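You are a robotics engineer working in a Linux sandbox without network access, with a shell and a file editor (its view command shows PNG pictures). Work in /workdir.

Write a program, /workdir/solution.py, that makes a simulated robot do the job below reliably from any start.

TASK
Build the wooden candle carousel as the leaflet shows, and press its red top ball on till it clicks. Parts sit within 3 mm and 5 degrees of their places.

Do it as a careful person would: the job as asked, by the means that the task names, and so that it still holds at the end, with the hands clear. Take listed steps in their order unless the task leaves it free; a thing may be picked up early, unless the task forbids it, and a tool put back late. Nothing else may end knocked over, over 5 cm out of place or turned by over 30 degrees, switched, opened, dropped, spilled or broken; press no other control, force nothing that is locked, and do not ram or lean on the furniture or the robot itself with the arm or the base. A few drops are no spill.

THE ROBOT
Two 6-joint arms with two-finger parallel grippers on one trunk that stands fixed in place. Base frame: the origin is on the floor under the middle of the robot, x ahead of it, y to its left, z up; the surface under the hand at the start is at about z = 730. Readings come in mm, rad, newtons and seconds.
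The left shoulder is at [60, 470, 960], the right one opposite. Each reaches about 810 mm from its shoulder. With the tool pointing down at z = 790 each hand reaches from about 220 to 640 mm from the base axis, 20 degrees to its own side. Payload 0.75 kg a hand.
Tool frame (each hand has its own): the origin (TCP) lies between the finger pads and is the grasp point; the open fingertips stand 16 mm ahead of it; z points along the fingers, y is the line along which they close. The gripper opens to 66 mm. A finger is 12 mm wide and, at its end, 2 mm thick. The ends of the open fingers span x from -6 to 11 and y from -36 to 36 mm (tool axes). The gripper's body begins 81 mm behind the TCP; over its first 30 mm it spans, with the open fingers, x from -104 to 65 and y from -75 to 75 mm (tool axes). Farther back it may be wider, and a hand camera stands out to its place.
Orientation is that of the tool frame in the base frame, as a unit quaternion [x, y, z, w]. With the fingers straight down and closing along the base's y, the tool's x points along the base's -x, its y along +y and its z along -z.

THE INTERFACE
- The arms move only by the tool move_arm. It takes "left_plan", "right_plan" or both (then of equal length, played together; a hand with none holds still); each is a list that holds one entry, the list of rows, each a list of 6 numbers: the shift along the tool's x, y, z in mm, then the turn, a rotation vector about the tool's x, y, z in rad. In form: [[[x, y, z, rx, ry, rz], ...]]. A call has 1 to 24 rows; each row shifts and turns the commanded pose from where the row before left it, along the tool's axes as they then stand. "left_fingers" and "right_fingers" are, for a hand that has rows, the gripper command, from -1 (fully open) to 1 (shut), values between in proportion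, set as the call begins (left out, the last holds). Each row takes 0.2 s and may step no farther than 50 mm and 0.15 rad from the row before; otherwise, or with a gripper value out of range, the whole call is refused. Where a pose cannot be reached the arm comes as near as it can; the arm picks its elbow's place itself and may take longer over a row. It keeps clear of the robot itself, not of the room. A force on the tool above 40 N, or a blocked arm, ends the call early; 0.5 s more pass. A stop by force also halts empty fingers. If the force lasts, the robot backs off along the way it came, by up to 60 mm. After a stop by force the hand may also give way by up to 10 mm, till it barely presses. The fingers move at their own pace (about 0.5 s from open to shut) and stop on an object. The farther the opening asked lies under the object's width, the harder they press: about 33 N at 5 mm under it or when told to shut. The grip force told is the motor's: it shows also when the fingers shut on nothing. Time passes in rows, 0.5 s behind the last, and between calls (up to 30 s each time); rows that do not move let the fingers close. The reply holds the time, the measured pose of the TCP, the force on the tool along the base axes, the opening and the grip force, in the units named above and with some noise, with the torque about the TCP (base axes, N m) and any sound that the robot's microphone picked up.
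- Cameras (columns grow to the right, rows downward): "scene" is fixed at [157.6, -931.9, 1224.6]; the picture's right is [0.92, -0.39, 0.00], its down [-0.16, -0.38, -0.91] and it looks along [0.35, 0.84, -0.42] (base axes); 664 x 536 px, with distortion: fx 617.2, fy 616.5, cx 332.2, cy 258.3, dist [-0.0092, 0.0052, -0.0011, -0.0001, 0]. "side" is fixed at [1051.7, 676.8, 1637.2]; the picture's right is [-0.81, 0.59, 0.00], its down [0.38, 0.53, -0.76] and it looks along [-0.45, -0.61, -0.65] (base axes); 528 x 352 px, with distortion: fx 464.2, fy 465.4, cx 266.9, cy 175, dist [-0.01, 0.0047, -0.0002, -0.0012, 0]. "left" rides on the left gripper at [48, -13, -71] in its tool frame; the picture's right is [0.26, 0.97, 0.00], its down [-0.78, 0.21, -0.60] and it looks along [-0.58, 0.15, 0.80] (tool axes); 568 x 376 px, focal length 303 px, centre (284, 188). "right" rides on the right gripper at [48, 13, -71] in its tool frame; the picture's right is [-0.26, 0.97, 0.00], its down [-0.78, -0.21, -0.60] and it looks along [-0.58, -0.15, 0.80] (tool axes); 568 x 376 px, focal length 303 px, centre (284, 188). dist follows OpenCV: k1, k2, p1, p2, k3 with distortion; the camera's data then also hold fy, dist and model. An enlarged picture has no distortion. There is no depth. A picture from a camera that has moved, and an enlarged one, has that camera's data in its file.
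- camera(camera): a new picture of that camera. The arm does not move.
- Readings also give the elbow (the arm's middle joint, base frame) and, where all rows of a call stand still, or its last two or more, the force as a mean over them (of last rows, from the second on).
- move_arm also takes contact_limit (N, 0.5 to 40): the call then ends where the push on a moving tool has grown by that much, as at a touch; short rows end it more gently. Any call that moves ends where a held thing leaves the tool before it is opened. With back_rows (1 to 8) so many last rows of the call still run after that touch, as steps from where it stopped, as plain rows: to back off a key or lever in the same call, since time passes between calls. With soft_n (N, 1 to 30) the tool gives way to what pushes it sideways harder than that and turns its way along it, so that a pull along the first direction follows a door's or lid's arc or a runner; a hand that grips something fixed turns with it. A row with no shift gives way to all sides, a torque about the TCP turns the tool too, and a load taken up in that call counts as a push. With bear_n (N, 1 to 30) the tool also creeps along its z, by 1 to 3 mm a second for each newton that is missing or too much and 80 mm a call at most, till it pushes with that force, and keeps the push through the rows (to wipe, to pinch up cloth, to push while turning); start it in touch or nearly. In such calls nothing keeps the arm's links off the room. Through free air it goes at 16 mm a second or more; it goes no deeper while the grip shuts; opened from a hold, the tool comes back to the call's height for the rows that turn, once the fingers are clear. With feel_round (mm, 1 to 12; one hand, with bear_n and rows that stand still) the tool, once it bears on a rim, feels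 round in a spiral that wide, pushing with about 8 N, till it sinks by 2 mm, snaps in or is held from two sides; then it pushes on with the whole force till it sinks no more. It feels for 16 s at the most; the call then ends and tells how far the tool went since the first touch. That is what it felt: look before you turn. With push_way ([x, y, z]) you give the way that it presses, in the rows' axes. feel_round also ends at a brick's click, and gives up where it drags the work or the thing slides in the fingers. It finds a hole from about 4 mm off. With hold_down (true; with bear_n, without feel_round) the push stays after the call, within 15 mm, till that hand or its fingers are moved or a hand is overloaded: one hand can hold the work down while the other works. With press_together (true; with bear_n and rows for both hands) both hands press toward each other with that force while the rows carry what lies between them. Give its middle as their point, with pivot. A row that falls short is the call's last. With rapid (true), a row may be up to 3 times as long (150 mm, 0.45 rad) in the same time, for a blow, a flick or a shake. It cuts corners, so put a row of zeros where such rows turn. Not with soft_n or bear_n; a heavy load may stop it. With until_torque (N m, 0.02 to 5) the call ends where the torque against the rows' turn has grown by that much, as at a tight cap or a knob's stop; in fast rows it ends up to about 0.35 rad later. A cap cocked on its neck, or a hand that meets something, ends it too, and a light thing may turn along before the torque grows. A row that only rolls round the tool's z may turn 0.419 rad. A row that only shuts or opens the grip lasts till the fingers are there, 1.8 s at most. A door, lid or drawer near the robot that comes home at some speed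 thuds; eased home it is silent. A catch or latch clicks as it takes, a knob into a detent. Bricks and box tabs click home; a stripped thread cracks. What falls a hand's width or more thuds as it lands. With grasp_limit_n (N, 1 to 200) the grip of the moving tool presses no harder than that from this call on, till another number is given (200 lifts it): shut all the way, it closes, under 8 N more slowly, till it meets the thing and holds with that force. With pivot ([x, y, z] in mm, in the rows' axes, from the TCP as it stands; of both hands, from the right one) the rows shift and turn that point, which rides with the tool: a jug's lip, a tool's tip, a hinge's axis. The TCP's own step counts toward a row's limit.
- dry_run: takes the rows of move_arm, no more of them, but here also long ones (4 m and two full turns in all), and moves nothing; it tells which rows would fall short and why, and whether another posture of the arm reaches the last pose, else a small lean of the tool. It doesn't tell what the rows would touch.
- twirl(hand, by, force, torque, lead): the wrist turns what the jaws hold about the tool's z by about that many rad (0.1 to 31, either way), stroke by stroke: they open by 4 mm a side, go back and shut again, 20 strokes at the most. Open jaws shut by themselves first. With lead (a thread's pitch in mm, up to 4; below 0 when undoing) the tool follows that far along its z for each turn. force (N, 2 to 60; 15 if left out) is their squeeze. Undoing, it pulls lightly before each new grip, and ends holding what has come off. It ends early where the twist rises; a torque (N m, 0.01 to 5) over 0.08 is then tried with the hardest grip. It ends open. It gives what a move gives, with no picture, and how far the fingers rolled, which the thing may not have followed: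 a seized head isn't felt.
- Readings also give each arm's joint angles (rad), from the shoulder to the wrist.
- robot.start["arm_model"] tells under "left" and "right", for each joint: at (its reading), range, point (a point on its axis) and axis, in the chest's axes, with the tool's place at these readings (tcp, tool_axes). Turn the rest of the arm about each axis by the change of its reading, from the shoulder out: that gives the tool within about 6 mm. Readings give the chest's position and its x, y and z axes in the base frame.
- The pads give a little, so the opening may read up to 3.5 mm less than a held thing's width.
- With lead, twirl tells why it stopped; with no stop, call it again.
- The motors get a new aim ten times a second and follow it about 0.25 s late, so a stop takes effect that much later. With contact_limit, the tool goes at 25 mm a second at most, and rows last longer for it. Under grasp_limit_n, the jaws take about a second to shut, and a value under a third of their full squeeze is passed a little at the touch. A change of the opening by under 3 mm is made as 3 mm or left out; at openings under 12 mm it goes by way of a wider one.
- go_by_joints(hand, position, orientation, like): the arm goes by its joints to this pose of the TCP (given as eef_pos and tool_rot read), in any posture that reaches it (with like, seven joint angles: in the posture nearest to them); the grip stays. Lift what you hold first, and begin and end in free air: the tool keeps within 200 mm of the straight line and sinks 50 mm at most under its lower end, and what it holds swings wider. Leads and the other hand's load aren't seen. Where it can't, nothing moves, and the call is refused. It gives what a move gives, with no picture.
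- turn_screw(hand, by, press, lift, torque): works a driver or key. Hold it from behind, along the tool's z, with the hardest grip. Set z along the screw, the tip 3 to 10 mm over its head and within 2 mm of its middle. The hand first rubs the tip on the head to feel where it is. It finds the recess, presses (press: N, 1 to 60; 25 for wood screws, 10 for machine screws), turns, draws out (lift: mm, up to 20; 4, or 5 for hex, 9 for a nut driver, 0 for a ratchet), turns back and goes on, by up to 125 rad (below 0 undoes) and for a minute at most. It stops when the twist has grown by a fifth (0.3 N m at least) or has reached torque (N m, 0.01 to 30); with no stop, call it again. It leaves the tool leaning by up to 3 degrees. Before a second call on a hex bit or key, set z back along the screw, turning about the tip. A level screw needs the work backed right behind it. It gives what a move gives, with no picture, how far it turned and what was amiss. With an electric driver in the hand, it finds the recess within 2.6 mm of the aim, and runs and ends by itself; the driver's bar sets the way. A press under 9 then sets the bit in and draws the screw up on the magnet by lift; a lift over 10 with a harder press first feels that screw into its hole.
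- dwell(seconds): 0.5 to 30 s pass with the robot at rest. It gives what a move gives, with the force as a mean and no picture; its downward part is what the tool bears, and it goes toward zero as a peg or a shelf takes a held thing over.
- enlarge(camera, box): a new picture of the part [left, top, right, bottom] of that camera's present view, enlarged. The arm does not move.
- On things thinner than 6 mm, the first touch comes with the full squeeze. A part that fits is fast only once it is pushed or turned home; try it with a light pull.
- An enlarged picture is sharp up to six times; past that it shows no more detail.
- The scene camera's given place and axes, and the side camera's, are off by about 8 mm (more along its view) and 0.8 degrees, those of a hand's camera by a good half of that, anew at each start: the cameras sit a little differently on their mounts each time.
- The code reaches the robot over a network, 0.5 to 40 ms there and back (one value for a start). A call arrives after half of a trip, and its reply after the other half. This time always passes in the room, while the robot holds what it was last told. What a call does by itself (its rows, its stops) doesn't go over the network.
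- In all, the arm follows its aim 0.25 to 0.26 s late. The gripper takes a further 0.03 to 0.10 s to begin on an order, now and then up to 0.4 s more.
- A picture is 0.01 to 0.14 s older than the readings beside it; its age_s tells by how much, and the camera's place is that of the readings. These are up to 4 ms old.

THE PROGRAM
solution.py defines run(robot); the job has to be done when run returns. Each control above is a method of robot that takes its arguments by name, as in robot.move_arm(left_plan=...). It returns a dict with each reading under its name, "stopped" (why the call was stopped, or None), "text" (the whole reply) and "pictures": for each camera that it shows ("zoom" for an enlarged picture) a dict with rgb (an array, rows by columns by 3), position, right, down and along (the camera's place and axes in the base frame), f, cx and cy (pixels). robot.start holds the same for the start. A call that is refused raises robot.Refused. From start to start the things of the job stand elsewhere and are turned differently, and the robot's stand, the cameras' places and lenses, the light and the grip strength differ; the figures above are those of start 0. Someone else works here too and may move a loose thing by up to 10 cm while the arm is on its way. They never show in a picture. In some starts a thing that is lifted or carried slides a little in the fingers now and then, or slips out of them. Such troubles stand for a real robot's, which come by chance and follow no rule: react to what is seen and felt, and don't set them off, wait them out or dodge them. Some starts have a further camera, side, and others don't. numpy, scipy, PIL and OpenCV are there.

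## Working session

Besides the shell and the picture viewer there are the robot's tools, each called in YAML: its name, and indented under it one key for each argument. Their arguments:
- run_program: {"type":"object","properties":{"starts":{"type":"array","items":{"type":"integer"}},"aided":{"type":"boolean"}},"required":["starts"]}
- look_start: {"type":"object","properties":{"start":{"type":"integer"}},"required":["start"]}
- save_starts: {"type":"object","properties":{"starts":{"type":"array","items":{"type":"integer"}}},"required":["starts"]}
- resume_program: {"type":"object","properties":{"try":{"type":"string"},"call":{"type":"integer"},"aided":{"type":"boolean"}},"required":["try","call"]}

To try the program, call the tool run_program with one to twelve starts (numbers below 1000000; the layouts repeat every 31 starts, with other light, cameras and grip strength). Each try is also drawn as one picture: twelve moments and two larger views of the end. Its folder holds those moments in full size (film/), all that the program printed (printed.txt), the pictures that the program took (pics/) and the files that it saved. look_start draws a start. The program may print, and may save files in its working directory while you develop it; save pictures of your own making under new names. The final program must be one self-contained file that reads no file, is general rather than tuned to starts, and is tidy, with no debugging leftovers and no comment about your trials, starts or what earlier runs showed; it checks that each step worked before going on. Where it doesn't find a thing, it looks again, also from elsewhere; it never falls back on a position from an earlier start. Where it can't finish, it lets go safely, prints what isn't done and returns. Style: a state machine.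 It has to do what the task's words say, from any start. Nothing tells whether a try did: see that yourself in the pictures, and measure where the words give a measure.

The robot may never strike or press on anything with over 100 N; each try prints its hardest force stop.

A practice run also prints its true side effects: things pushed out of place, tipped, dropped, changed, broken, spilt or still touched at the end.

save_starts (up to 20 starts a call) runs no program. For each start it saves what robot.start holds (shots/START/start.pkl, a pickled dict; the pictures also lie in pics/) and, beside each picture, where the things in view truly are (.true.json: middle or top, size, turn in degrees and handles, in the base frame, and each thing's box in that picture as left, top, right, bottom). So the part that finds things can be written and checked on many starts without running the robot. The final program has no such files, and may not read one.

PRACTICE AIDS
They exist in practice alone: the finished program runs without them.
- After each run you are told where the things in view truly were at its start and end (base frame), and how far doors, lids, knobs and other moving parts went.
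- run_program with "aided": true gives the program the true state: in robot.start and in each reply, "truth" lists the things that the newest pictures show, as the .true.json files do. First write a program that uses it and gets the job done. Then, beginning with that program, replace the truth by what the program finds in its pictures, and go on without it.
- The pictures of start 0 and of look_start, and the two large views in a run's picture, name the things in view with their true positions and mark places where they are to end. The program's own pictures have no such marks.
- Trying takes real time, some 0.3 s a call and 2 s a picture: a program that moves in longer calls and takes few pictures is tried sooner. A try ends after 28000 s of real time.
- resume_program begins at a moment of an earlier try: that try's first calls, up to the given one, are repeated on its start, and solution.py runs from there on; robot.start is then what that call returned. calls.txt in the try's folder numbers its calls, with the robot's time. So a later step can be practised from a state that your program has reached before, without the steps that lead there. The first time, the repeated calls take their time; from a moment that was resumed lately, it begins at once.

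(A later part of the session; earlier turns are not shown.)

```bash
cd /workdir && cat dev/a_geom.py dev/b_shape.py dev/c_parts.py
```

```text
"""Builds the wooden candle carousel with two arms, guided by their cameras."""
import cv2
import numpy as np
from scipy.spatial import ConvexHull
from scipy.spatial.transform import Rotation

X, Y, Z = np.eye(3)
DEG = np.pi / 180
HANDS = ("left", "right")


# ---------------------------------------------------------------- geometry

def unit(v):
    v = np.asarray(v, float)
    return v / np.maximum(np.linalg.norm(v, axis=-1, keepdims=True), 1e-12)


def turn(rotvec):
    """Rotation matrix of one rotation vector, or of each of many."""
    return Rotation.from_rotvec(rotvec).as_matrix()


def rotvec(R):
    return Rotation.from_matrix(R).as_rotvec()


def pose(p=(0, 0, 0), R=np.eye(3)):
    p, R = np.asarray(p, float), np.asarray(R, float)
    T = np.zeros(np.broadcast_shapes(p.shape[:-1], R.shape[:-2]) + (4, 4))
    T[..., :3, :3], T[..., :3, 3], T[..., 3, 3] = R, p, 1
    return T


def inv(T):
    Rt = np.swapaxes(T[..., :3, :3], -1, -2)
    return pose(-(Rt @ T[..., :3, 3:])[..., 0], Rt)


def apply(T, points):
    return np.asarray(points, float) @ T[:3, :3].T + T[:3, 3]


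def shifted(T, d):
    return pose(T[..., :3, 3] + d, T[..., :3, :3])


def spin(angle):
    return pose(R=turn(np.multiply.outer(angle, Z)))


def nudged(T, step, about):
    """T shifted by step[:3] and turned by step[3:] about a point, all in world axes."""
    R = turn(step[..., 3:])
    return pose(about + step[..., :3] - R @ about, R) @ T


def step_between(A, B, about):
    """The step for which nudged(A, step, about) is B."""
    D = B @ inv(A)
    return np.r_[apply(D, about) - about, rotvec(D[:3, :3])]


def swing(a, b):
    """The shortest rotation that takes direction a to direction b."""
    axis = np.cross(a, b)
    if np.linalg.norm(axis) < 1e-9:
        axis = np.cross(a, [0.36, 0.48, 0.8]) * 1e-9
    return turn(unit(axis * 1e6) * np.arctan2(np.linalg.norm(axis), np.dot(a, b)))


def angle_between(a, b):
    return np.arccos(np.clip(np.sum(unit(a) * unit(b), -1), -1, 1))


def wrap(angle, period=2 * np.pi):
    return (angle + period / 2) % period - period / 2


def heading(T):
    return np.arctan2(T[..., 1, 0], T[..., 0, 0])


def polar(radius, angle, z=0.0):
    return np.array([radius * np.cos(angle), radius * np.sin(angle), z])


# ---------------------------------------------------------------- kinematics
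# Joints: waist, shoulder, elbow, forearm roll, wrist pitch, wrist roll. The left
# arm's readings are mirrored on input, so that one set of formulas serves both.

UPPER_ARM, UPPER_BEND, FOREARM, HAND_LENGTH = 305.94, 0.19740, 300.0, 199.7
Q_MIN = np.array([-3.054, -1.815, 0.035, -3.054, -1.832, -3.054])
Q_MAX = np.array([3.054, 1.221, 3.106, 3.054, 2.199, 3.054])
MIRROR = {"left": np.array([-1, 1, 1, -1, 1, -1]), "right": np.ones(6)}


def axis_turn(axis, angle):
    c, s = np.cos(angle), np.sin(angle)
    i, j = (axis + 1) % 3, (axis + 2) % 3
    R = np.zeros(np.shape(angle) + (3, 3))
    R[..., axis, axis], R[..., i, i], R[..., j, j], R[..., j, i], R[..., i, j] = 1, c, c, s, -s
    return R


def chain(shoulder, q):
    """Tool pose, joint points and joint axes at the angles q (one posture or many)."""
    q = np.moveaxis(np.asarray(q, float), -1, 0)
    waist = axis_turn(2, q[0])
    elbow = shoulder + UPPER_ARM * (waist @ axis_turn(1, q[1] + UPPER_BEND))[..., 2]
    fore = waist @ axis_turn(1, q[1] + q[2] - np.pi / 2)
    wrist = elbow + FOREARM * fore[..., 0]
    rolled = fore @ axis_turn(0, q[3])
    R = rolled @ axis_turn(1, q[4]) @ axis_turn(0, q[5]) @ axis_turn(1, np.pi / 2)
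    root = shoulder + 0 * elbow
    points = np.stack([root, root, elbow, wrist, wrist, wrist], -2)
    axes = np.stack([waist[..., 2], waist[..., 1], waist[..., 1], fore[..., 0], rolled[..., 1], R[..., 2]], -2)
    return pose(wrist + HAND_LENGTH * R[..., 2], R), points, axes


def forward(shoulder, q):
    return chain(shoulder, q)[0]


def jacobian(shoulder, q):
    T, points, axes = chain(shoulder, q)
    return np.vstack([np.cross(axes, T[:3, 3] - points).T, axes.T])


def inverse(shoulder, T, wrist_sign=1):
    """Joint angles for tool poses, with the wrist bent to the given side; NaN if out of reach."""
    d = T[..., :3, 3] - HAND_LENGTH * T[..., :3, 2] - shoulder
    reach = np.linalg.norm(d, axis=-1)
    with np.errstate(invalid="ignore"):
        at_shoulder = np.arccos((UPPER_ARM ** 2 + reach ** 2 - FOREARM ** 2) / (2 * UPPER_ARM * reach))
        at_elbow = np.arccos((UPPER_ARM ** 2 + FOREARM ** 2 - reach ** 2) / (2 * UPPER_ARM * FOREARM))
    q0 = np.arctan2(d[..., 1], d[..., 0])
    q1 = np.arccos(d[..., 2] / reach) - at_shoulder - UPPER_BEND
    q2 = np.pi - at_elbow + UPPER_BEND
    fore = axis_turn(2, q0) @ axis_turn(1, q1 + q2 - np.pi / 2)
    M = np.swapaxes(fore, -1, -2) @ T[..., :3, :3] @ axis_turn(1, -np.pi / 2)
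    s = wrist_sign
    q3 = np.arctan2(s * M[..., 1, 0], -s * M[..., 2, 0])
    q4 = s * np.arccos(np.clip(M[..., 0, 0], -1, 1))
    q5 = np.arctan2(s * M[..., 0, 1], s * M[..., 0, 2])
    return np.stack([q0, q1, q2, q3, q4, q5], -1)


# ---------------------------------------------------------------- shapes

ANY, WOOD, BRASS, WHITE, BLACK, GREEN, RED = range(7)      # paints, the least telling first
OUTLINE, CREASE = 1, 2                                      # when an edge shows


class Shape:
    """A rigid thing: the edges it may show, and the solids that hide what lies behind it."""

    def __init__(self):
        self.edges = np.zeros((0, 16))    # point, tangent, two face normals, length, kind, two paints
        self.cones = np.zeros((0, 6))     # x, y, z0, z1, r0, r1
        self.hulls = []                   # planes of convex solids
        self.skin = np.zeros((0, 3))      # points all over the surface

    def _add(self, p, t, n1, n2, length, kind, paint1, paint2):
        """Face 1 lies left of the tangent, seen from outside."""
        rows = np.empty((len(p), 16))
        rows[:, :3], rows[:, 3:6], rows[:, 6:9], rows[:, 9:12] = p, t, n1, n2
        rows[:, 12], rows[:, 13], rows[:, 14], rows[:, 15] = length, kind, paint1, paint2
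        self.edges = np.vstack([self.edges, rows])

    def line(self, a, b, n1, n2, kind, paint1, paint2, pitch=1.0):
        a, b = np.asarray(a, float), np.asarray(b, float)
        length = np.linalg.norm(b - a)
        n = int(length / pitch) + 1
        self._add(a + np.outer((np.arange(n) + 0.5) / n, b - a), unit(b - a), n1, n2, length / n, kind, paint1, paint2)

    def patch(self, corners, normal, inside, outside):
        """A painted patch or a hole's mouth; the corners run anticlockwise about the normal."""
        for a, b in zip(corners, np.roll(corners, -1, 0)):
            self.line(a, b, normal, normal, CREASE, inside, outside, 0.7)
        return self

    def lathe(self, profile, paint, at=(0, 0), sides=40, crease=40 * DEG):
        """A turned piece. Profile rows (r, z[, paint up to the next row]) run from below over the outside."""
        rz = np.array([row[:2] for row in profile], float)
        paints = [row[2] if len(row) > 2 else paint for row in profile]
        along = unit(np.diff(rz, axis=0))
        normals = np.c_[along[:, 1], -along[:, 0]]
        angles = np.arange(sides) * 2 * np.pi / sides
        half = np.pi / sides

        def ring(r, z, offset=0.0):
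            return np.c_[r * np.cos(angles + offset), r * np.sin(angles + offset), np.full(sides, z)]

        centre = np.array([at[0], at[1], 0.0])
        for i, ((r0, z0), (r1, z1)) in enumerate(zip(rz, rz[1:])):
            length = np.hypot(r1 - r0, z1 - z0)
            if z1 > z0:
                self.cones = np.vstack([self.cones, [at[0], at[1], z0, z1, r0, r1]])
                n = int(length / 1.5) + 1
                for s in (np.arange(n) + 0.5) / n:
                    self._add(centre + ring(r0 + s * (r1 - r0), z0 + s * (z1 - z0)), ring(*along[i]),
                              ring(*normals[i], -half), ring(*normals[i], half), length / n, OUTLINE, paints[i], paints[i])
            if i and r0 > 0:
                sharp = angle_between(along[i - 1], along[i]) > crease or paints[i - 1] != paints[i]
                self._add(centre + ring(r0, z0), ring(1, 0, np.pi / 2), ring(*normals[i]), ring(*normals[i - 1]),
                          2 * half * r0, OUTLINE | CREASE * sharp, paints[i], paints[i - 1])
        arc = np.r_[0, np.cumsum(np.linalg.norm(np.diff(rz, axis=0), axis=1))]
        for s in np.linspace(0, arc[-1], int(arc[-1] / 4) + 2):
            r, z = np.interp(s, arc, rz[:, 0]), np.interp(s, arc, rz[:, 1])
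            count = int(2 * np.pi * r / 4) + 1
            self.skin = np.vstack([self.skin, centre + [polar(r, 2 * np.pi * k / count, z) for k in range(count)]])
        return self

    def solid(self, corners, paint, crease=50 * DEG, pitch=1.0):
        """The convex solid round some corners."""
        corners = np.asarray(corners, float)
        hull = ConvexHull(corners)
        planes = hull.equations
        self.hulls.append(planes[np.unique(planes.round(5) + 0.0, axis=0, return_index=True)[1]])
        for i, (facet, neighbours) in enumerate(zip(hull.simplices, hull.neighbors)):
            for k, j in enumerate(neighbours):
                bend = angle_between(planes[i, :3], planes[j, :3])
                if j > i and bend > 1e-3:
                    a, b = corners[np.delete(facet, k)]
                    if np.cross(planes[i, :3], b - a) @ (corners[facet[k]] - a) < 0:
                        a, b = b, a
                    self.line(a, b, planes[i, :3], planes[j, :3], OUTLINE | CREASE * (bend > crease), paint, paint, pitch)
            n = int(np.linalg.norm(corners[facet] - corners[np.roll(facet, 1)], axis=1).max() / (4 * pitch)) + 1
            mix = np.array([(a, b, n - a - b) for a in range(n + 1) for b in range(n + 1 - a)]) / n
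            self.skin = np.vstack([self.skin, mix @ corners[facet]])
        self.skin = self.skin[np.unique((self.skin / (3 * pitch)).round(), axis=0, return_index=True)[1]]
        return self

    def bar(self, low, high, bevel, paint, T=np.eye(4)):
        """A box with rounded edges, placed by T."""
        middle, half = np.add(low, high) / 2, np.subtract(high, low) / 2
        signs = np.array(np.meshgrid(*[[-1, 1]] * 3)).reshape(3, -1).T
        self.solid(apply(T, np.vstack([middle + signs * (half - bevel * (1 - axis)) for axis in np.eye(3)])), paint)
        for k, (i, j) in enumerate([(1, 2), (2, 0), (0, 1)]):
            for si, sj in signs[:4, [0, 2]]:
                n1, n2 = si * np.eye(3)[i], sj * np.eye(3)[j]
                mid, run = middle + (n1 + n2) * (half - bevel / 2 + 0.02), np.cross(n1, n2) * (half[k] - 2 * bevel)
                self.line(*apply(T, [mid - run, mid + run]), T[:3, :3] @ n1, T[:3, :3] @ n2, CREASE, paint, paint)
        return self

    def inside(self, points, margin=0.0):
        """For each point and each solid, whether the point lies in the solid grown by the margin."""
        x, y, z0, z1, r0, r1 = self.cones.T
        z = points[:, 2:]
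        radius = r0 + np.clip((z - z0) / (z1 - z0), 0, 1) * (r1 - r0)
        found = [(z > z0 - margin) & (z < z1 + margin) & (np.hypot(points[:, :1] - x, points[:, 1:2] - y) < radius + margin)]
        found += [((points @ h[:, :3].T + h[:, 3]).max(1) < margin)[:, None] for h in self.hulls]
        return np.hstack(found)

    def done(self):
        self.low, self.high = self.edges[:, :3].min(0), self.edges[:, :3].max(0)
        self.middle = (self.low + self.high) / 2
        self.radius = np.linalg.norm(self.edges[:, :3] - self.middle, axis=1).max()
        return self

    def showing(self, eye):
        """The edges that face the eye, as point, tangent (own face on its left), length and paint."""
        E = self.edges
        look = eye - E[:, :3]
        front1, front2 = np.einsum("ij,ij->i", look, E[:, 6:9]) > 0, np.einsum("ij,ij->i", look, E[:, 9:12]) > 0
        kind = E[:, 13].astype(int)
        keep = ((front1 != front2) & (kind & OUTLINE > 0)) | (front1 & front2 & (kind & CREASE > 0))
        E, front1, front2 = E[keep], front1[keep], front2[keep]
        first = front1 & (~front2 | (E[:, 14] >= E[:, 15]))
        faint = front1 & front2 & (E[:, 14] == E[:, 15])
        return (E[:, :3], E[:, 3:6] * np.where(first, 1, -1)[:, None], E[:, 12],
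                np.where(first, E[:, 14], E[:, 15]).astype(int), faint)

    def hides(self, eye, points, grow=0.0):
        """Which points this shape, grown by so many mm, hides from the eye (all in its own frame)."""
        hidden = np.zeros(len(points), bool)
        d = points - eye
        nearest = np.clip(d @ (self.middle - eye) / np.einsum("ij,ij->i", d, d), 0, 1)
        near = np.linalg.norm(eye + nearest[:, None] * d - self.middle, axis=1) < self.radius + abs(grow)
        d = d[near] + 1e-9
        if not len(d):
            return hidden
        end = 1 - (0.6 + max(grow, 0)) / np.linalg.norm(d, axis=1)
        hit = np.zeros(len(d), bool)
        if len(self.cones):
            x, y, z0, z1, r0, r1 = self.cones.T
            dx, dy, dz = d[:, :1], d[:, 1:2], d[:, 2:]
            ta, tb = (z0 - eye[2]) / dz, (z1 - eye[2]) / dz
            ta, tb = np.maximum(np.minimum(ta, tb), 0), np.minimum(np.maximum(ta, tb), end[:, None])
            slope = (r1 - r0) / (z1 - z0)
            ox, oy, ro, rd = eye[0] - x, eye[1] - y, r0 + slope * (eye[2] - z0) + grow, slope * dz
            vertex = -(ox * dx + oy * dy - ro * rd) / (dx * dx + dy * dy - rd * rd + 1e-9)
            for t in (ta, tb, np.minimum(np.maximum(vertex, ta), tb)):
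                hit |= ((ta < tb) & (np.hypot(ox + t * dx, oy + t * dy) < ro + t * rd)).any(1)
        for planes in self.hulls:
            rate = d @ planes[:, :3].T
            t = (grow - planes[:, :3] @ eye - planes[:, 3]) / rate
            hit |= np.where(rate < 0, t, 0).max(1).clip(0) < np.minimum(np.where(rate > 0, t, 1).min(1), end)
        hidden[near] = hit
        return hidden


# ---------------------------------------------------------------- the parts (mm)

THIRDS = np.arange(3) * 120 * DEG
SIXTHS = np.arange(6) * 60 * DEG


def arc(r, z, radius, start, stop, n=4):
    return [(r + radius * np.cos(a), z + radius * np.sin(a)) for a in np.linspace(start, stop, n + 1) * DEG]
```

```bash
cd /workdir && cat dev/d_vision.py dev/shapes_param.py devtools.py dev/exp_lib.py
```

```text
# ---------------------------------------------------------------- vision

class Body:
    """Something with a pose in the room: a part, a piece of furniture or a camera."""

    def __init__(self, name, shape, T):
        self.name, self.shape, self.T = name, shape, np.array(T)

    @property
    def p(self):
        return self.T[:3, 3]

    @property
    def up(self):
        return self.T[:3, 2]

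    @property
    def middle(self):
        return self.p if self.shape is None else apply(self.T, self.shape.middle)


class Prior:
    """How far a body may lie from where it is thought to be: spreads in mm and rad, about a point."""

    def __init__(self, body, shift, tilt, about=None, T=None, axes=np.eye(3)):
        self.body, self.T = body, np.array(body.T if T is None else T)
        self.about = np.array(apply(self.T @ inv(body.T), body.middle) if about is None else about)
        self.root = np.kron(np.eye(2), axes) * np.r_[shift * np.ones(3), tilt * np.ones(3)]

    def draw(self, count, rng):
        return nudged(self.T, rng.normal(size=(count, 6)) @ self.root.T, self.about)


def rises(v, low, high):
    return np.clip((v - low) / (high - low), 0, 1)


def suits(rgb, paint):
    """How well each colour suits a paint, from 0 to 1."""
    r, g, b = np.moveaxis(rgb, -1, 0) + 2.0
    top, gr, bg = np.maximum(np.maximum(r, g), b), g / r, b / g
    if paint == WOOD:
        return rises(top, 45, 75) * rises(gr, 0.55, 0.66) * rises(gr, 1.1, 1.02) * np.maximum(rises(bg, 0.95, 0.87), rises(g, 225, 245))
    if paint == BRASS:
        return rises(top, 25, 45) * rises(bg, 0.9, 0.75) * rises(gr, 0.35, 0.5)
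    if paint == WHITE:
        return rises(top, 70, 110) * rises(b / r, 0.6, 0.72)
    if paint == BLACK:
        return rises(top, 105, 70) * rises(b / r, 0.5, 0.65) * rises(gr, 1.4, 1.25)
    if paint == GREEN:
        return rises(gr, 1.1, 1.35) * rises(bg, 0.95, 0.82)
    if paint == RED:
        return rises(gr, 0.58, 0.47) * rises(bg, 0.62, 0.78) * rises(r, 35, 55)
    return np.ones_like(top)


class View:
    """One picture, and the camera (a Body: x right, y down, z ahead) that took it."""

    def __init__(self, picture, camera):
        self.camera, self.f = camera, picture["f"]
        self.centre = np.array([picture["cx"], picture["cy"]]) - 0.5
        self.rgb = cv2.GaussianBlur(np.asarray(picture["rgb"], np.float32), (0, 0), 0.9)
        self.size = np.array(self.rgb.shape[1::-1])
        self.blind = np.zeros(self.rgb.shape[:2], bool)
        self._edge_distance, self._paint = None, {}

    def project(self, points):
        local = (points - self.camera.p) @ self.camera.T[:3, :3]
        depth = np.maximum(local[..., 2], 1.0)
        return self.centre + self.f * local[..., :2] / depth[..., None], depth

    def rays(self, uv):
        uv = (np.asarray(uv, float) - self.centre) / self.f
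        return np.concatenate([uv, np.ones(uv.shape[:-1] + (1,))], -1) @ self.camera.T[:3, :3].T

    def on_level(self, uv, z):
        rays = self.rays(uv)
        return self.camera.p + rays * ((z - self.camera.p[2]) / rays[..., 2:])

    def cell(self, uv):
        """Row and column of each pixel, and whether it can be seen."""
        col, row = np.moveaxis(np.clip(uv + 0.5, 0, self.size - 1).astype(int), -1, 0)
        return row, col, np.all((uv > 2) & (uv < self.size - 3), -1) & ~self.blind[row, col]

    def paint(self, paint):
        if paint not in self._paint:
            self._paint[paint] = suits(self.rgb, paint)
        return self._paint[paint]

    def edge_distance(self):
        """For 8 directions, each pixel's distance from the nearest edge that faces that way."""
        if self._edge_distance is None:
            image = cv2.GaussianBlur(self.rgb, (0, 0), 1.0)
            gx, gy = cv2.Sobel(image, cv2.CV_32F, 1, 0), cv2.Sobel(image, cv2.CV_32F, 0, 1)
            best = np.argmax(gx * gx + gy * gy, 2)[..., None]
            gx, gy = np.take_along_axis(gx, best, 2)[..., 0], np.take_along_axis(gy, best, 2)[..., 0]
            edges = cv2.Canny(gx.astype(np.int16), gy.astype(np.int16), 11, 22, L2gradient=True) > 0
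            way = np.arctan2(gy, gx)
            self._edge_distance = np.array([
                cv2.distanceTransform((~(edges & (abs(wrap(way - k * np.pi / 8, np.pi)) < 0.33))).astype(np.uint8), cv2.DIST_L2, 3)
                for k in range(8)])
        return self._edge_distance


class Contour:
    """The edges of a body that a view should show, sampled about evenly."""

    def __init__(self, view, body, others=(), count=300):
        self.view, self.body = view, body
        eye = apply(inv(body.T), view.camera.p)
        local, tangent, length, paint, faint = body.shape.showing(eye)
        points = apply(body.T, local)
        uv, depth = view.project(points)
        run = (view.project(points + 0.01 * tangent @ body.T[:3, :3].T)[0] - uv) * 100
        length = length * np.linalg.norm(run, axis=1)
        keep = np.flatnonzero(view.cell(uv)[2] & (depth > 20))
        spacing = max(4.0, length[keep].sum() / count / 1.5)
        keep = keep[np.diff(np.r_[0, np.floor(np.cumsum(length[keep]) / spacing)]) > 0]
        keep = keep[~body.shape.hides(eye, local[keep], -0.12)]
        for other in others:
            if other is not body and len(keep):
                back = inv(other.T)
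                keep = keep[~other.shape.hides(apply(back, view.camera.p), apply(back, points[keep]), 0.6)]
        self.local, self.paint, self.faint = local[keep], paint[keep], faint[keep]
        self.normal = unit(run[keep]) @ [[0, 1], [-1, 0]]
        self.span = np.maximum(length[keep], spacing)

    def __len__(self):
        return len(self.local)

    def scan(self, reach):
        """Looks along each normal for edges: the few best offsets from the present place, and their merits."""
        view = self.view
        self.origin = view.project(apply(self.body.T, self.local))[0]
        offsets = np.arange(-reach - 4, reach + 5)
        line = self.origin[:, None] + offsets[:, None] * self.normal[:, None]
        side = (self.normal @ [[0, 1], [-1, 0]])[:, None]
        strips = [cv2.remap(view.rgb, (line + k * side).astype(np.float32), None, cv2.INTER_LINEAR,
                            borderMode=cv2.BORDER_REPLICATE) for k in (-1.5, 0, 1.5)]
        strip = sum(strips) / 3
        across = np.linalg.norm(strip[:, 2:] - strip[:, :-2], axis=2) / 2
        lengthwise = np.linalg.norm(strips[2] - strips[0], axis=2)[:, 1:-1] / 3
        before, here, after = across[:, 2:-4], across[:, 3:-3], across[:, 4:-2]
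        row, col, seen = view.cell(line)
        fits = np.empty(row.shape)
        for paint in np.unique(self.paint):
            fits[self.paint == paint] = suits(strip[self.paint == paint], paint)
        fits = np.maximum(fits[:, :-8], fits[:, 2:-6])
        merit = ((here > before) & (here >= after) & (here > 1.2)) * here / (here + 4.0)
        merit *= np.clip(1.6 - 2 * lengthwise[:, 3:-3] / (here + 0.5), 0, 1) * (0.1 + 0.9 * fits) * seen[:, 4:-4]
        offset = offsets[4:-4] + 0.5 * (before - after) / np.minimum(before - 2 * here + after, -1e-6)
        best = np.argsort(-merit, 1)[:, :4]
        self.merit = np.take_along_axis(merit, best, 1)
        self.offset = np.where(self.merit > 0, np.take_along_axis(offset, best, 1), 0)

    def match(self, spread):
        """For each sample its world point, the miss (px) of the likeliest edge, and that match's weight."""
        points = apply(self.body.T, self.local)
        moved = np.einsum("ij,ij->i", self.view.project(points)[0] - self.origin, self.normal)
        miss = self.offset - moved[:, None]
        weight = self.merit / (1 + (miss / spread) ** 2) ** 2
        pick = np.arange(len(self)), np.argmax(self.merit / (1 + (miss / spread) ** 2), 1)
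        return points, miss[pick], weight[pick]

    def slopes(self, points, about):
        """How each sample moves along its normal as the body is nudged about a point."""
        R, view = self.view.camera.T[:3, :3], self.view
        local = (points - view.camera.p) @ R
        lean = -np.einsum("ij,ij->i", self.normal, local[:, :2]) / local[:, 2]
        g = (np.c_[self.normal, lean] * (view.f / local[:, 2:])) @ R.T
        return np.c_[g, np.cross(points - about, g)]

    def agreement(self, within=1.6):
        """Length (px) of the clear edges that are found where they should be, and of all of them."""
        self.scan(4)
        found = ((abs(self.offset) < within) & (self.merit > 0.25)).any(1)
        span = self.span * np.where(self.faint, 0.3, 1)
        return np.array([span[found].sum(), span.sum()])

    def rate(self, poses, spread):
        """How well the picture suits the body at each of many poses near its present one, from 0 to 1."""
        view = self.view
        uv = view.project(self.local @ np.swapaxes(poses[:, :3, :3], 1, 2) + poses[:, None, :3, 3])[0]
        way = np.round(np.arctan2(self.normal[:, 1], self.normal[:, 0]) * 8 / np.pi).astype(int) % 8
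        row, col, seen = view.cell(uv)
        near = 1 / (1 + (view.edge_distance()[way, row, col] / spread) ** 2)
        row, col, _ = view.cell(uv - 3 * self.normal)
        for paint in np.unique(self.paint):
            own = self.paint == paint
            near[:, own] *= 0.2 + 0.8 * view.paint(paint)[row[:, own], col[:, own]]
        score = np.where(seen, near, 0.2)
        weight = np.where(self.faint, 0.4, 1)
        return score @ weight / weight.sum()


def contours(views, bodies, others, count=300):
    found = [Contour(view, body, others, count) for view in views for body in bodies]
    return [c for c in found if len(c) >= 6]


def refine(views, bodies, priors, others=(), reaches=(10, 5, 3)):
    """Moves the bodies and cameras that have priors until the edges of `bodies` match the pictures."""
    slot = {id(prior.body): slice(6 * k, 6 * k + 6) for k, prior in enumerate(priors)}
    info = np.eye(6 * len(priors))
    for reach in reaches:
        seen = contours(views, bodies, others)
        for contour in seen:
            contour.scan(reach)
        for spread in np.geomspace(reach * 0.7, max(reach * 0.25, 0.7), 4):
            info, pull = np.zeros_like(info), np.zeros(len(info))
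            for prior in priors:
                k, stiff = slot[id(prior.body)], np.linalg.inv(prior.root @ prior.root.T)
                info[k, k] += stiff
                pull[k] -= stiff @ step_between(prior.T, prior.body.T, prior.about)
            pivots = {id(p.body): apply(p.body.T @ inv(p.T), p.about) for p in priors}
            for contour in seen:
                points, miss, weight = contour.match(spread)
                weight = weight * np.where(contour.faint, 0.4, 1) / (4.0 * (1 + spread / 2))
                J = np.zeros((len(miss), len(info)))
                for body, sign in ((contour.body, 1), (contour.view.camera, -1)):
                    if id(body) in slot:
                        J[:, slot[id(body)]] = sign * contour.slopes(points, pivots[id(body)])
                info += J.T @ (J * weight[:, None])
                pull += J.T @ (weight * miss)
            step = np.linalg.solve(info, pull)
            for prior in priors:
                prior.body.T = nudged(prior.body.T, step[slot[id(prior.body)]], pivots[id(prior.body)])
    spreads = np.linalg.inv(info)
    for prior in priors:
        prior.body.spread = spreads[slot[id(prior.body)], slot[id(prior.body)]]


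def agreement(views, bodies, others=()):
    """The share of the bodies' edges that the pictures bear out, and their length in px."""
    found, length = sum((c.agreement() for c in contours(views, bodies, others)), np.zeros(2))
    return found / max(length, 1.0), length


def hunt(views, bodies, prior, others=(), draws=1200):
    """Moves one body or camera to the best place within its prior, by drawing ever closer guesses."""
    rng = np.random.default_rng(0)
    moving = prior.body
    moving.T = prior.T.copy()
    seen = contours(views, bodies, others, 110)
    if not seen:
        return 0.0
    sway = max(np.sqrt(np.mean(np.sum((c.slopes(apply(c.body.T, c.local), prior.about) @ prior.root) ** 2, 1))) for c in seen)
    steps, width = rng.normal(size=(draws, 6)), 1.0
    while True:
        change = nudged(np.eye(4), steps @ prior.root.T, prior.about)
        if moving.shape is None:
            change = inv(change)
        spread = max(sway * width / 5, 2.0)
        score = sum(len(c) * c.rate(change @ c.body.T, spread) for c in seen) / sum(map(len, seen))
        order = np.argsort(0.003 * np.sum(steps ** 2, 1) - score)
        if sway * width < 5:
            moving.T = nudged(prior.T, prior.root @ steps[order[0]], prior.about)
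            return score[order[0]]
        width *= 0.45
        kept = steps[order[:16]]
        steps = np.vstack([kept, np.repeat(kept, draws // 40, 0) + width * rng.normal(size=(16 * (draws // 40), 6))])
PAR={}
PAR['base']=dict(R=95,H=14,fil=2.5,s0=5,s1=9,sr=58,so=9.5,sh=24,si=5.2,bo=10,bh=26,bi=4,cr=75,co=9.5,ch=29,ci=8.2,do=13.5,dh=15.2)
def mk_base(R,H,fil,s0,s1,sr,so,sh,si,bo,bh,bi,cr,co,ch,ci,do,dh):
    s=Shape().lathe([(0,0),(R-2,0),(R,2),(R,s0,RED),(R,s1)]+arc(R-fil,H-fil,fil,0,90)+[(0,H)],WOOD,sides=200)
    s.lathe([(bo,H),(bo,bh),(bi,bh),(bi-1,bh-1)],BRASS)
    for a in THIRDS:
        s.lathe([(so,H),(so,sh),(si,sh),(si-1,sh-1)],WOOD,polar(sr,a))
        s.lathe([(do,H),(do,dh),(co,dh),(co,ch),(ci,ch),(ci-1,ch-1)],BRASS,polar(cr,a+np.pi))
    return s.done()
PAR['turntable']=dict(R=40,z0=10,z1=16,fil=1.5,sr=5,sh=154,pr=3,ph=180.5,gr=26,go=3,gh=23,lr=3)
def mk_turntable(R,z0,z1,fil,sr,sh,pr,ph,gr,go,gh,lr):
    s=Shape().lathe([(0,0),(lr-1,0),(lr,1),(lr,z0)],ANY,sides=24)
    s.lathe([(0,z0)]+arc(R-fil,z0+fil,fil,-90,0,3)+arc(R-fil,z1-fil,fil,0,90,3)+[(0,z1)],WHITE,sides=120)
    s.lathe([(sr,z1),(sr,sh),(pr,sh,ANY),(pr,ph-1,ANY),(pr-1,ph,ANY),(0,ph)],WOOD,sides=32,crease=60*DEG)
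    for a in THIRDS: s.lathe([(go,z1),(go,gh-1),(go-1,gh),(0,gh)],WOOD,polar(gr,a),sides=24,crease=60*DEG)
    return s.done()
PAR['candle']=dict(R=7,h0=61,h1=70,r1=2,wr=0.5,H=70)
def mk_candle(R,h0,h1,r1,wr,H):
    return Shape().lathe([(0,0),(R-1,0),(R,1),(R,h0),(r1,h1),(0,h1)],RED,crease=60*DEG).done()
PAR['tree']=dict(tr=6.5,z0=9,r0=11,z1=21,r1=9.5,z2=33,r2=7.5,z3=45,r3=5,n1=6.5,n2=5,n3=3,H=58,b0=3)
def mk_tree(tr,z0,r0,z1,r1,z2,r2,z3,r3,n1,n2,n3,H,b0):
    return Shape().lathe([(0,0,ANY),(tr,0,ANY),(tr,z0),(r0-1,z0),(r0,z0+b0),(n1,z1),(r1,z1+0.01),(n2,z2),(r2,z2+0.01),(n3,z3),(r3,z3+0.01),(0,H)],GREEN).done()
PAR['hub']=dict(R=27,H=18,c=1,hr=3,x0=12.5,x1=23,w=3.3)
def mk_hub(R,H,c,hr,x0,x1,w):
    s=Shape().lathe([(0,0),(R-c,0),(R,c),(R,H-c),(R-c,H),(hr,H,BLACK),(hr,H-5)],RED,sides=100,crease=60*DEG)
    for a in SIXTHS: s.patch(apply(spin(a),[(x0,-w,H),(x1,-w,H),(x1,w,H),(x0,w,H)]),Z,ANY,RED)
    return s.done()
PAR['ball']=dict(R=10,zc=21,nr=6.5,nh=11)
def mk_ball(R,zc,nr,nh):
    return Shape().lathe([(0,0),(nr,0),(nr,nh),(0,nh)],RED).lathe(arc(0,zc,R,-70,90,20),RED).done()
PAR['frame']=dict(R=58,ro=12,co=14,w=7.5,H=10,hi=5.3,ci=6.6,p0=20,p1=42,pw=2)
def mk_frame(R,ro,co,w,H,hi,ci,p0,p1,pw):
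    s=Shape().lathe([(ci,0),(co,0),(co,H),(ci,H),(ci-1,H-1)],WOOD,sides=60)
    for a in THIRDS:
        s.lathe([(hi,0),(ro,0),(ro,H),(hi,H),(hi-1,H-1)],WOOD,polar(R,a),sides=60)
        s.bar((9,-w,0),(R-7,w,H),0.5,WOOD,spin(a))
        s.patch(apply(spin(a),[(p0,-pw,H),(p1,-pw,H),(p1,pw,H),(p0,pw,H)]),Z,RED,WOOD)
    p=s.edges[:,:3]*[1,1,0]+Z*H/2
    s.edges=s.edges[(s.inside(p,-0.7).sum(1)==0)|(s.edges[:,14]==RED)|(np.min([np.linalg.norm(p[:,:2]-c[:2],axis=1) for c in [0*Z]+[polar(R,a) for a in THIRDS]],0)<ci+0.2)]
    return s.done()
PAR['vane']=dict(x0=-6,x1=35,w=5,H=9,px=4,py=2.6,pd=11,b0=31,w0=7.5,b1=97,w1=20,cr=7,t=1.1,bz=4.5,pitch=27)
def mk_vane(x0,x1,w,H,px,py,pd,b0,w0,b1,w1,cr,t,bz,pitch):
    s=Shape().bar((x0,-w,0),(x1,w,H),0.5,WOOD).bar((-px,-py,-pd),(px,py,1),0.4,WOOD)
    half=[(b0,w0)]+arc(b1-cr,w1-cr,cr,0,100,5)
    s.solid(apply(pose(Z*bz,turn(X*pitch*DEG)),[(x,sy*y,sz*t) for x,y in half for sy in(-1,1) for sz in(-1,1)]),WOOD)
    return s.done()
PAR['post']=dict(gr=4,z0=9,R=7,b0=13,b1=16,z1=21,n1=5,zn=23.5,zb=27,rb=6.8,zs=31,rs=5,zm=72,rm=7,m0=70.5,rq=6.3,H=144)
def mk_post(gr,z0,R,b0,b1,z1,n1,zn,zb,rb,zs,rs,zm,rm,m0,rq,H):
    low=[(0,0),(gr-1,0),(gr,1),(gr,z0),(R,z0),(R,b0),(R,b1),(R,z1),(n1,zn),(rb,zb),(rs,zs),(rq,(zs+m0)/2),(rm,m0)]
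    prof=low+[(r,H-z) for r,z in low[::-1]]
    for i in (5,12,19): prof[i]+=(RED,)
    return Shape().lathe(prof,WOOD,sides=32,crease=60*DEG).done()
import pickle,glob,sys,time,os
import numpy as np, cv2
np.set_printoptions(suppress=True,linewidth=200,precision=3)
def load(*names):
    g={}
    for n in names: exec(compile(open('/workdir/dev/'+n+'.py').read(),'/workdir/dev/'+n+'.py','exec'),g)
    return g
def camT(p):
    T=np.eye(4);R=np.c_[p['right'],p['down'],p['along']];U,_,V=np.linalg.svd(R);T[:3,:3]=U@V;T[:3,3]=p['position'];return T
def draw(g,view,bodies,others=None,scale=1,text='',crop=None):
    im=np.clip(view.rgb,0,255).astype(np.uint8)[...,::-1].copy()
    im=cv2.resize(im,None,fx=scale,fy=scale,interpolation=cv2.INTER_CUBIC)
    for c in g['contours']([view],bodies,bodies if others is None else others,600):
        c.scan(4);ok=((abs(c.offset)<1.0)&(c.merit>0.25)).any(1)
        for u,o in zip(c.origin,ok): cv2.circle(im,tuple((((u+0.5)*scale-0.5)*16).astype(int)),16,(255,255,0) if o else (255,0,255),-1,cv2.LINE_AA,4)
    cv2.putText(im,text,(3,14),0,0.5,(0,255,255),1)
    return im
def sheet(ims,out,cols=3):
    h=max(i.shape[0] for i in ims);w=max(i.shape[1] for i in ims);rows=(len(ims)+cols-1)//cols
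    M=np.zeros((rows*h,cols*w,3),np.uint8)
    for k,i in enumerate(ims): M[k//cols*h:k//cols*h+i.shape[0],k%cols*w:k%cols*w+i.shape[1]]=i
    cv2.imwrite(out,M)

import time, os, pickle
def rd(r,h): return pose(r[h+'_eef_pos'],Rotation.from_quat(r[h+'_tool_rot']).as_matrix())
SH={'left':np.array([60,470,960.]),'right':np.array([60,-470,960.])}
def aim(h,p,tilt,roll=0,az=None):
    p=np.array(p,float)
    if az is None: az=np.degrees(np.arctan2(p[1]-SH[h][1],p[0]-SH[h][0]))
    return pose(p,turn(Z*az*DEG)@turn(Y*(180-tilt)*DEG)@turn(Z*roll*DEG))
def qread(r,h):
    q0=np.delete(r[h+'_joint angles'],2)*MIRROR[h];q=q0.copy();T=rd(r,h)
    for _ in range(2):
        F=forward(SH[h],q);w=np.r_[[1/0.08]*3,[1/0.0007]*3]
        A=np.vstack([jacobian(SH[h],q)*w[:,None],np.eye(6)/0.0006]);b=np.r_[step_between(F,T,F[:3,3])*w,(q0-q)/0.0006]
        q=q+np.linalg.lstsq(A,b,rcond=None)[0]
    return q
class XX:
    def __init__(s,robot):
        s.r=robot;s.last=robot.start;s.qc={h:qread(robot.start,h) for h in SH};s.log=[]
    def goq(s,h,q,step=35,ang=0.13,still=1,quiet=False,**k):
        q0=s.qc[h];n=1
        while True:
            P=forward(SH[h],np.linspace(q0,q,n+1));D=inv(P[:-1])@P[1:]
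            rows=np.c_[D[:,:3,3],rotvec(D[:,:3,:3])]
            if np.linalg.norm(rows[:,:3],axis=1).max()<step and np.linalg.norm(rows[:,3:],axis=1).max()<ang: break
            n+=1
        rows=rows.tolist()+[[0.]*6]*still
        while rows:
            s.last=s.r.move_arm(**{h+'_plan':[rows[:24]]},**k);rows=rows[24:]
            extra=[l for l in s.last['text'].split('\n') if not l.startswith(('left_','right_','time_s','chest')) and 'joints allow' not in l]
            if extra: print('EXTRA',extra)
        s.qc[h]=np.array(q);s.q=qread(s.last,h)
        if not quiet: print(h,'qerr mrad',((s.q-q)*1000).round(1),'q',s.q.round(2),'t',s.last['time_s'])
    def go(s,h,T,**k):
        qs=[inverse(SH[h],T,sg) for sg in (1,-1)]
        qs=[q for q in qs if np.all((q>Q_MIN)&(q<Q_MAX))]
        if not qs: print('unreachable',T[:3,3]);return False
        s.goq(h,min(qs,key=lambda q:abs(q[3])),**k);return True
    def pic(s,c,box=None,tag=''):
        r=s.r.camera(camera=c) if box is None else s.r.enlarge(camera=c,box=[int(b) for b in box])
        p=r['pictures']['zoom' if box is not None else c]
        s.log.append(dict(tag=tag,cam=c,pic=p,read={k:v for k,v in s.last.items() if k!='pictures'},qc=dict(s.qc),truth=r.get('truth')))
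        return p
    def save(s): pickle.dump(s.log,open('log.pkl','wb'))
def proj(p,P):
    d=np.array(P,float)-p['position'];z=d@p['along']
    return np.array([p['cx']+p['f']*(d@p['right'])/z,p['cy']+p['f']*(d@p['down'])/z]),z
def zoom_at(x,c,p,P,rad,tag=''):
    (u,v),z=proj(p,P);H,W=p['rgb'].shape[:2]
    hh=min(max(rad*p['f']/z,H/12),H/2-1);hw=hh*W/H
    u=np.clip(u,hw,W-hw);v=np.clip(v,hh,H-hh)
    return x.pic(c,[u-hw,v-hh,u+hw,v+hh],tag)
```

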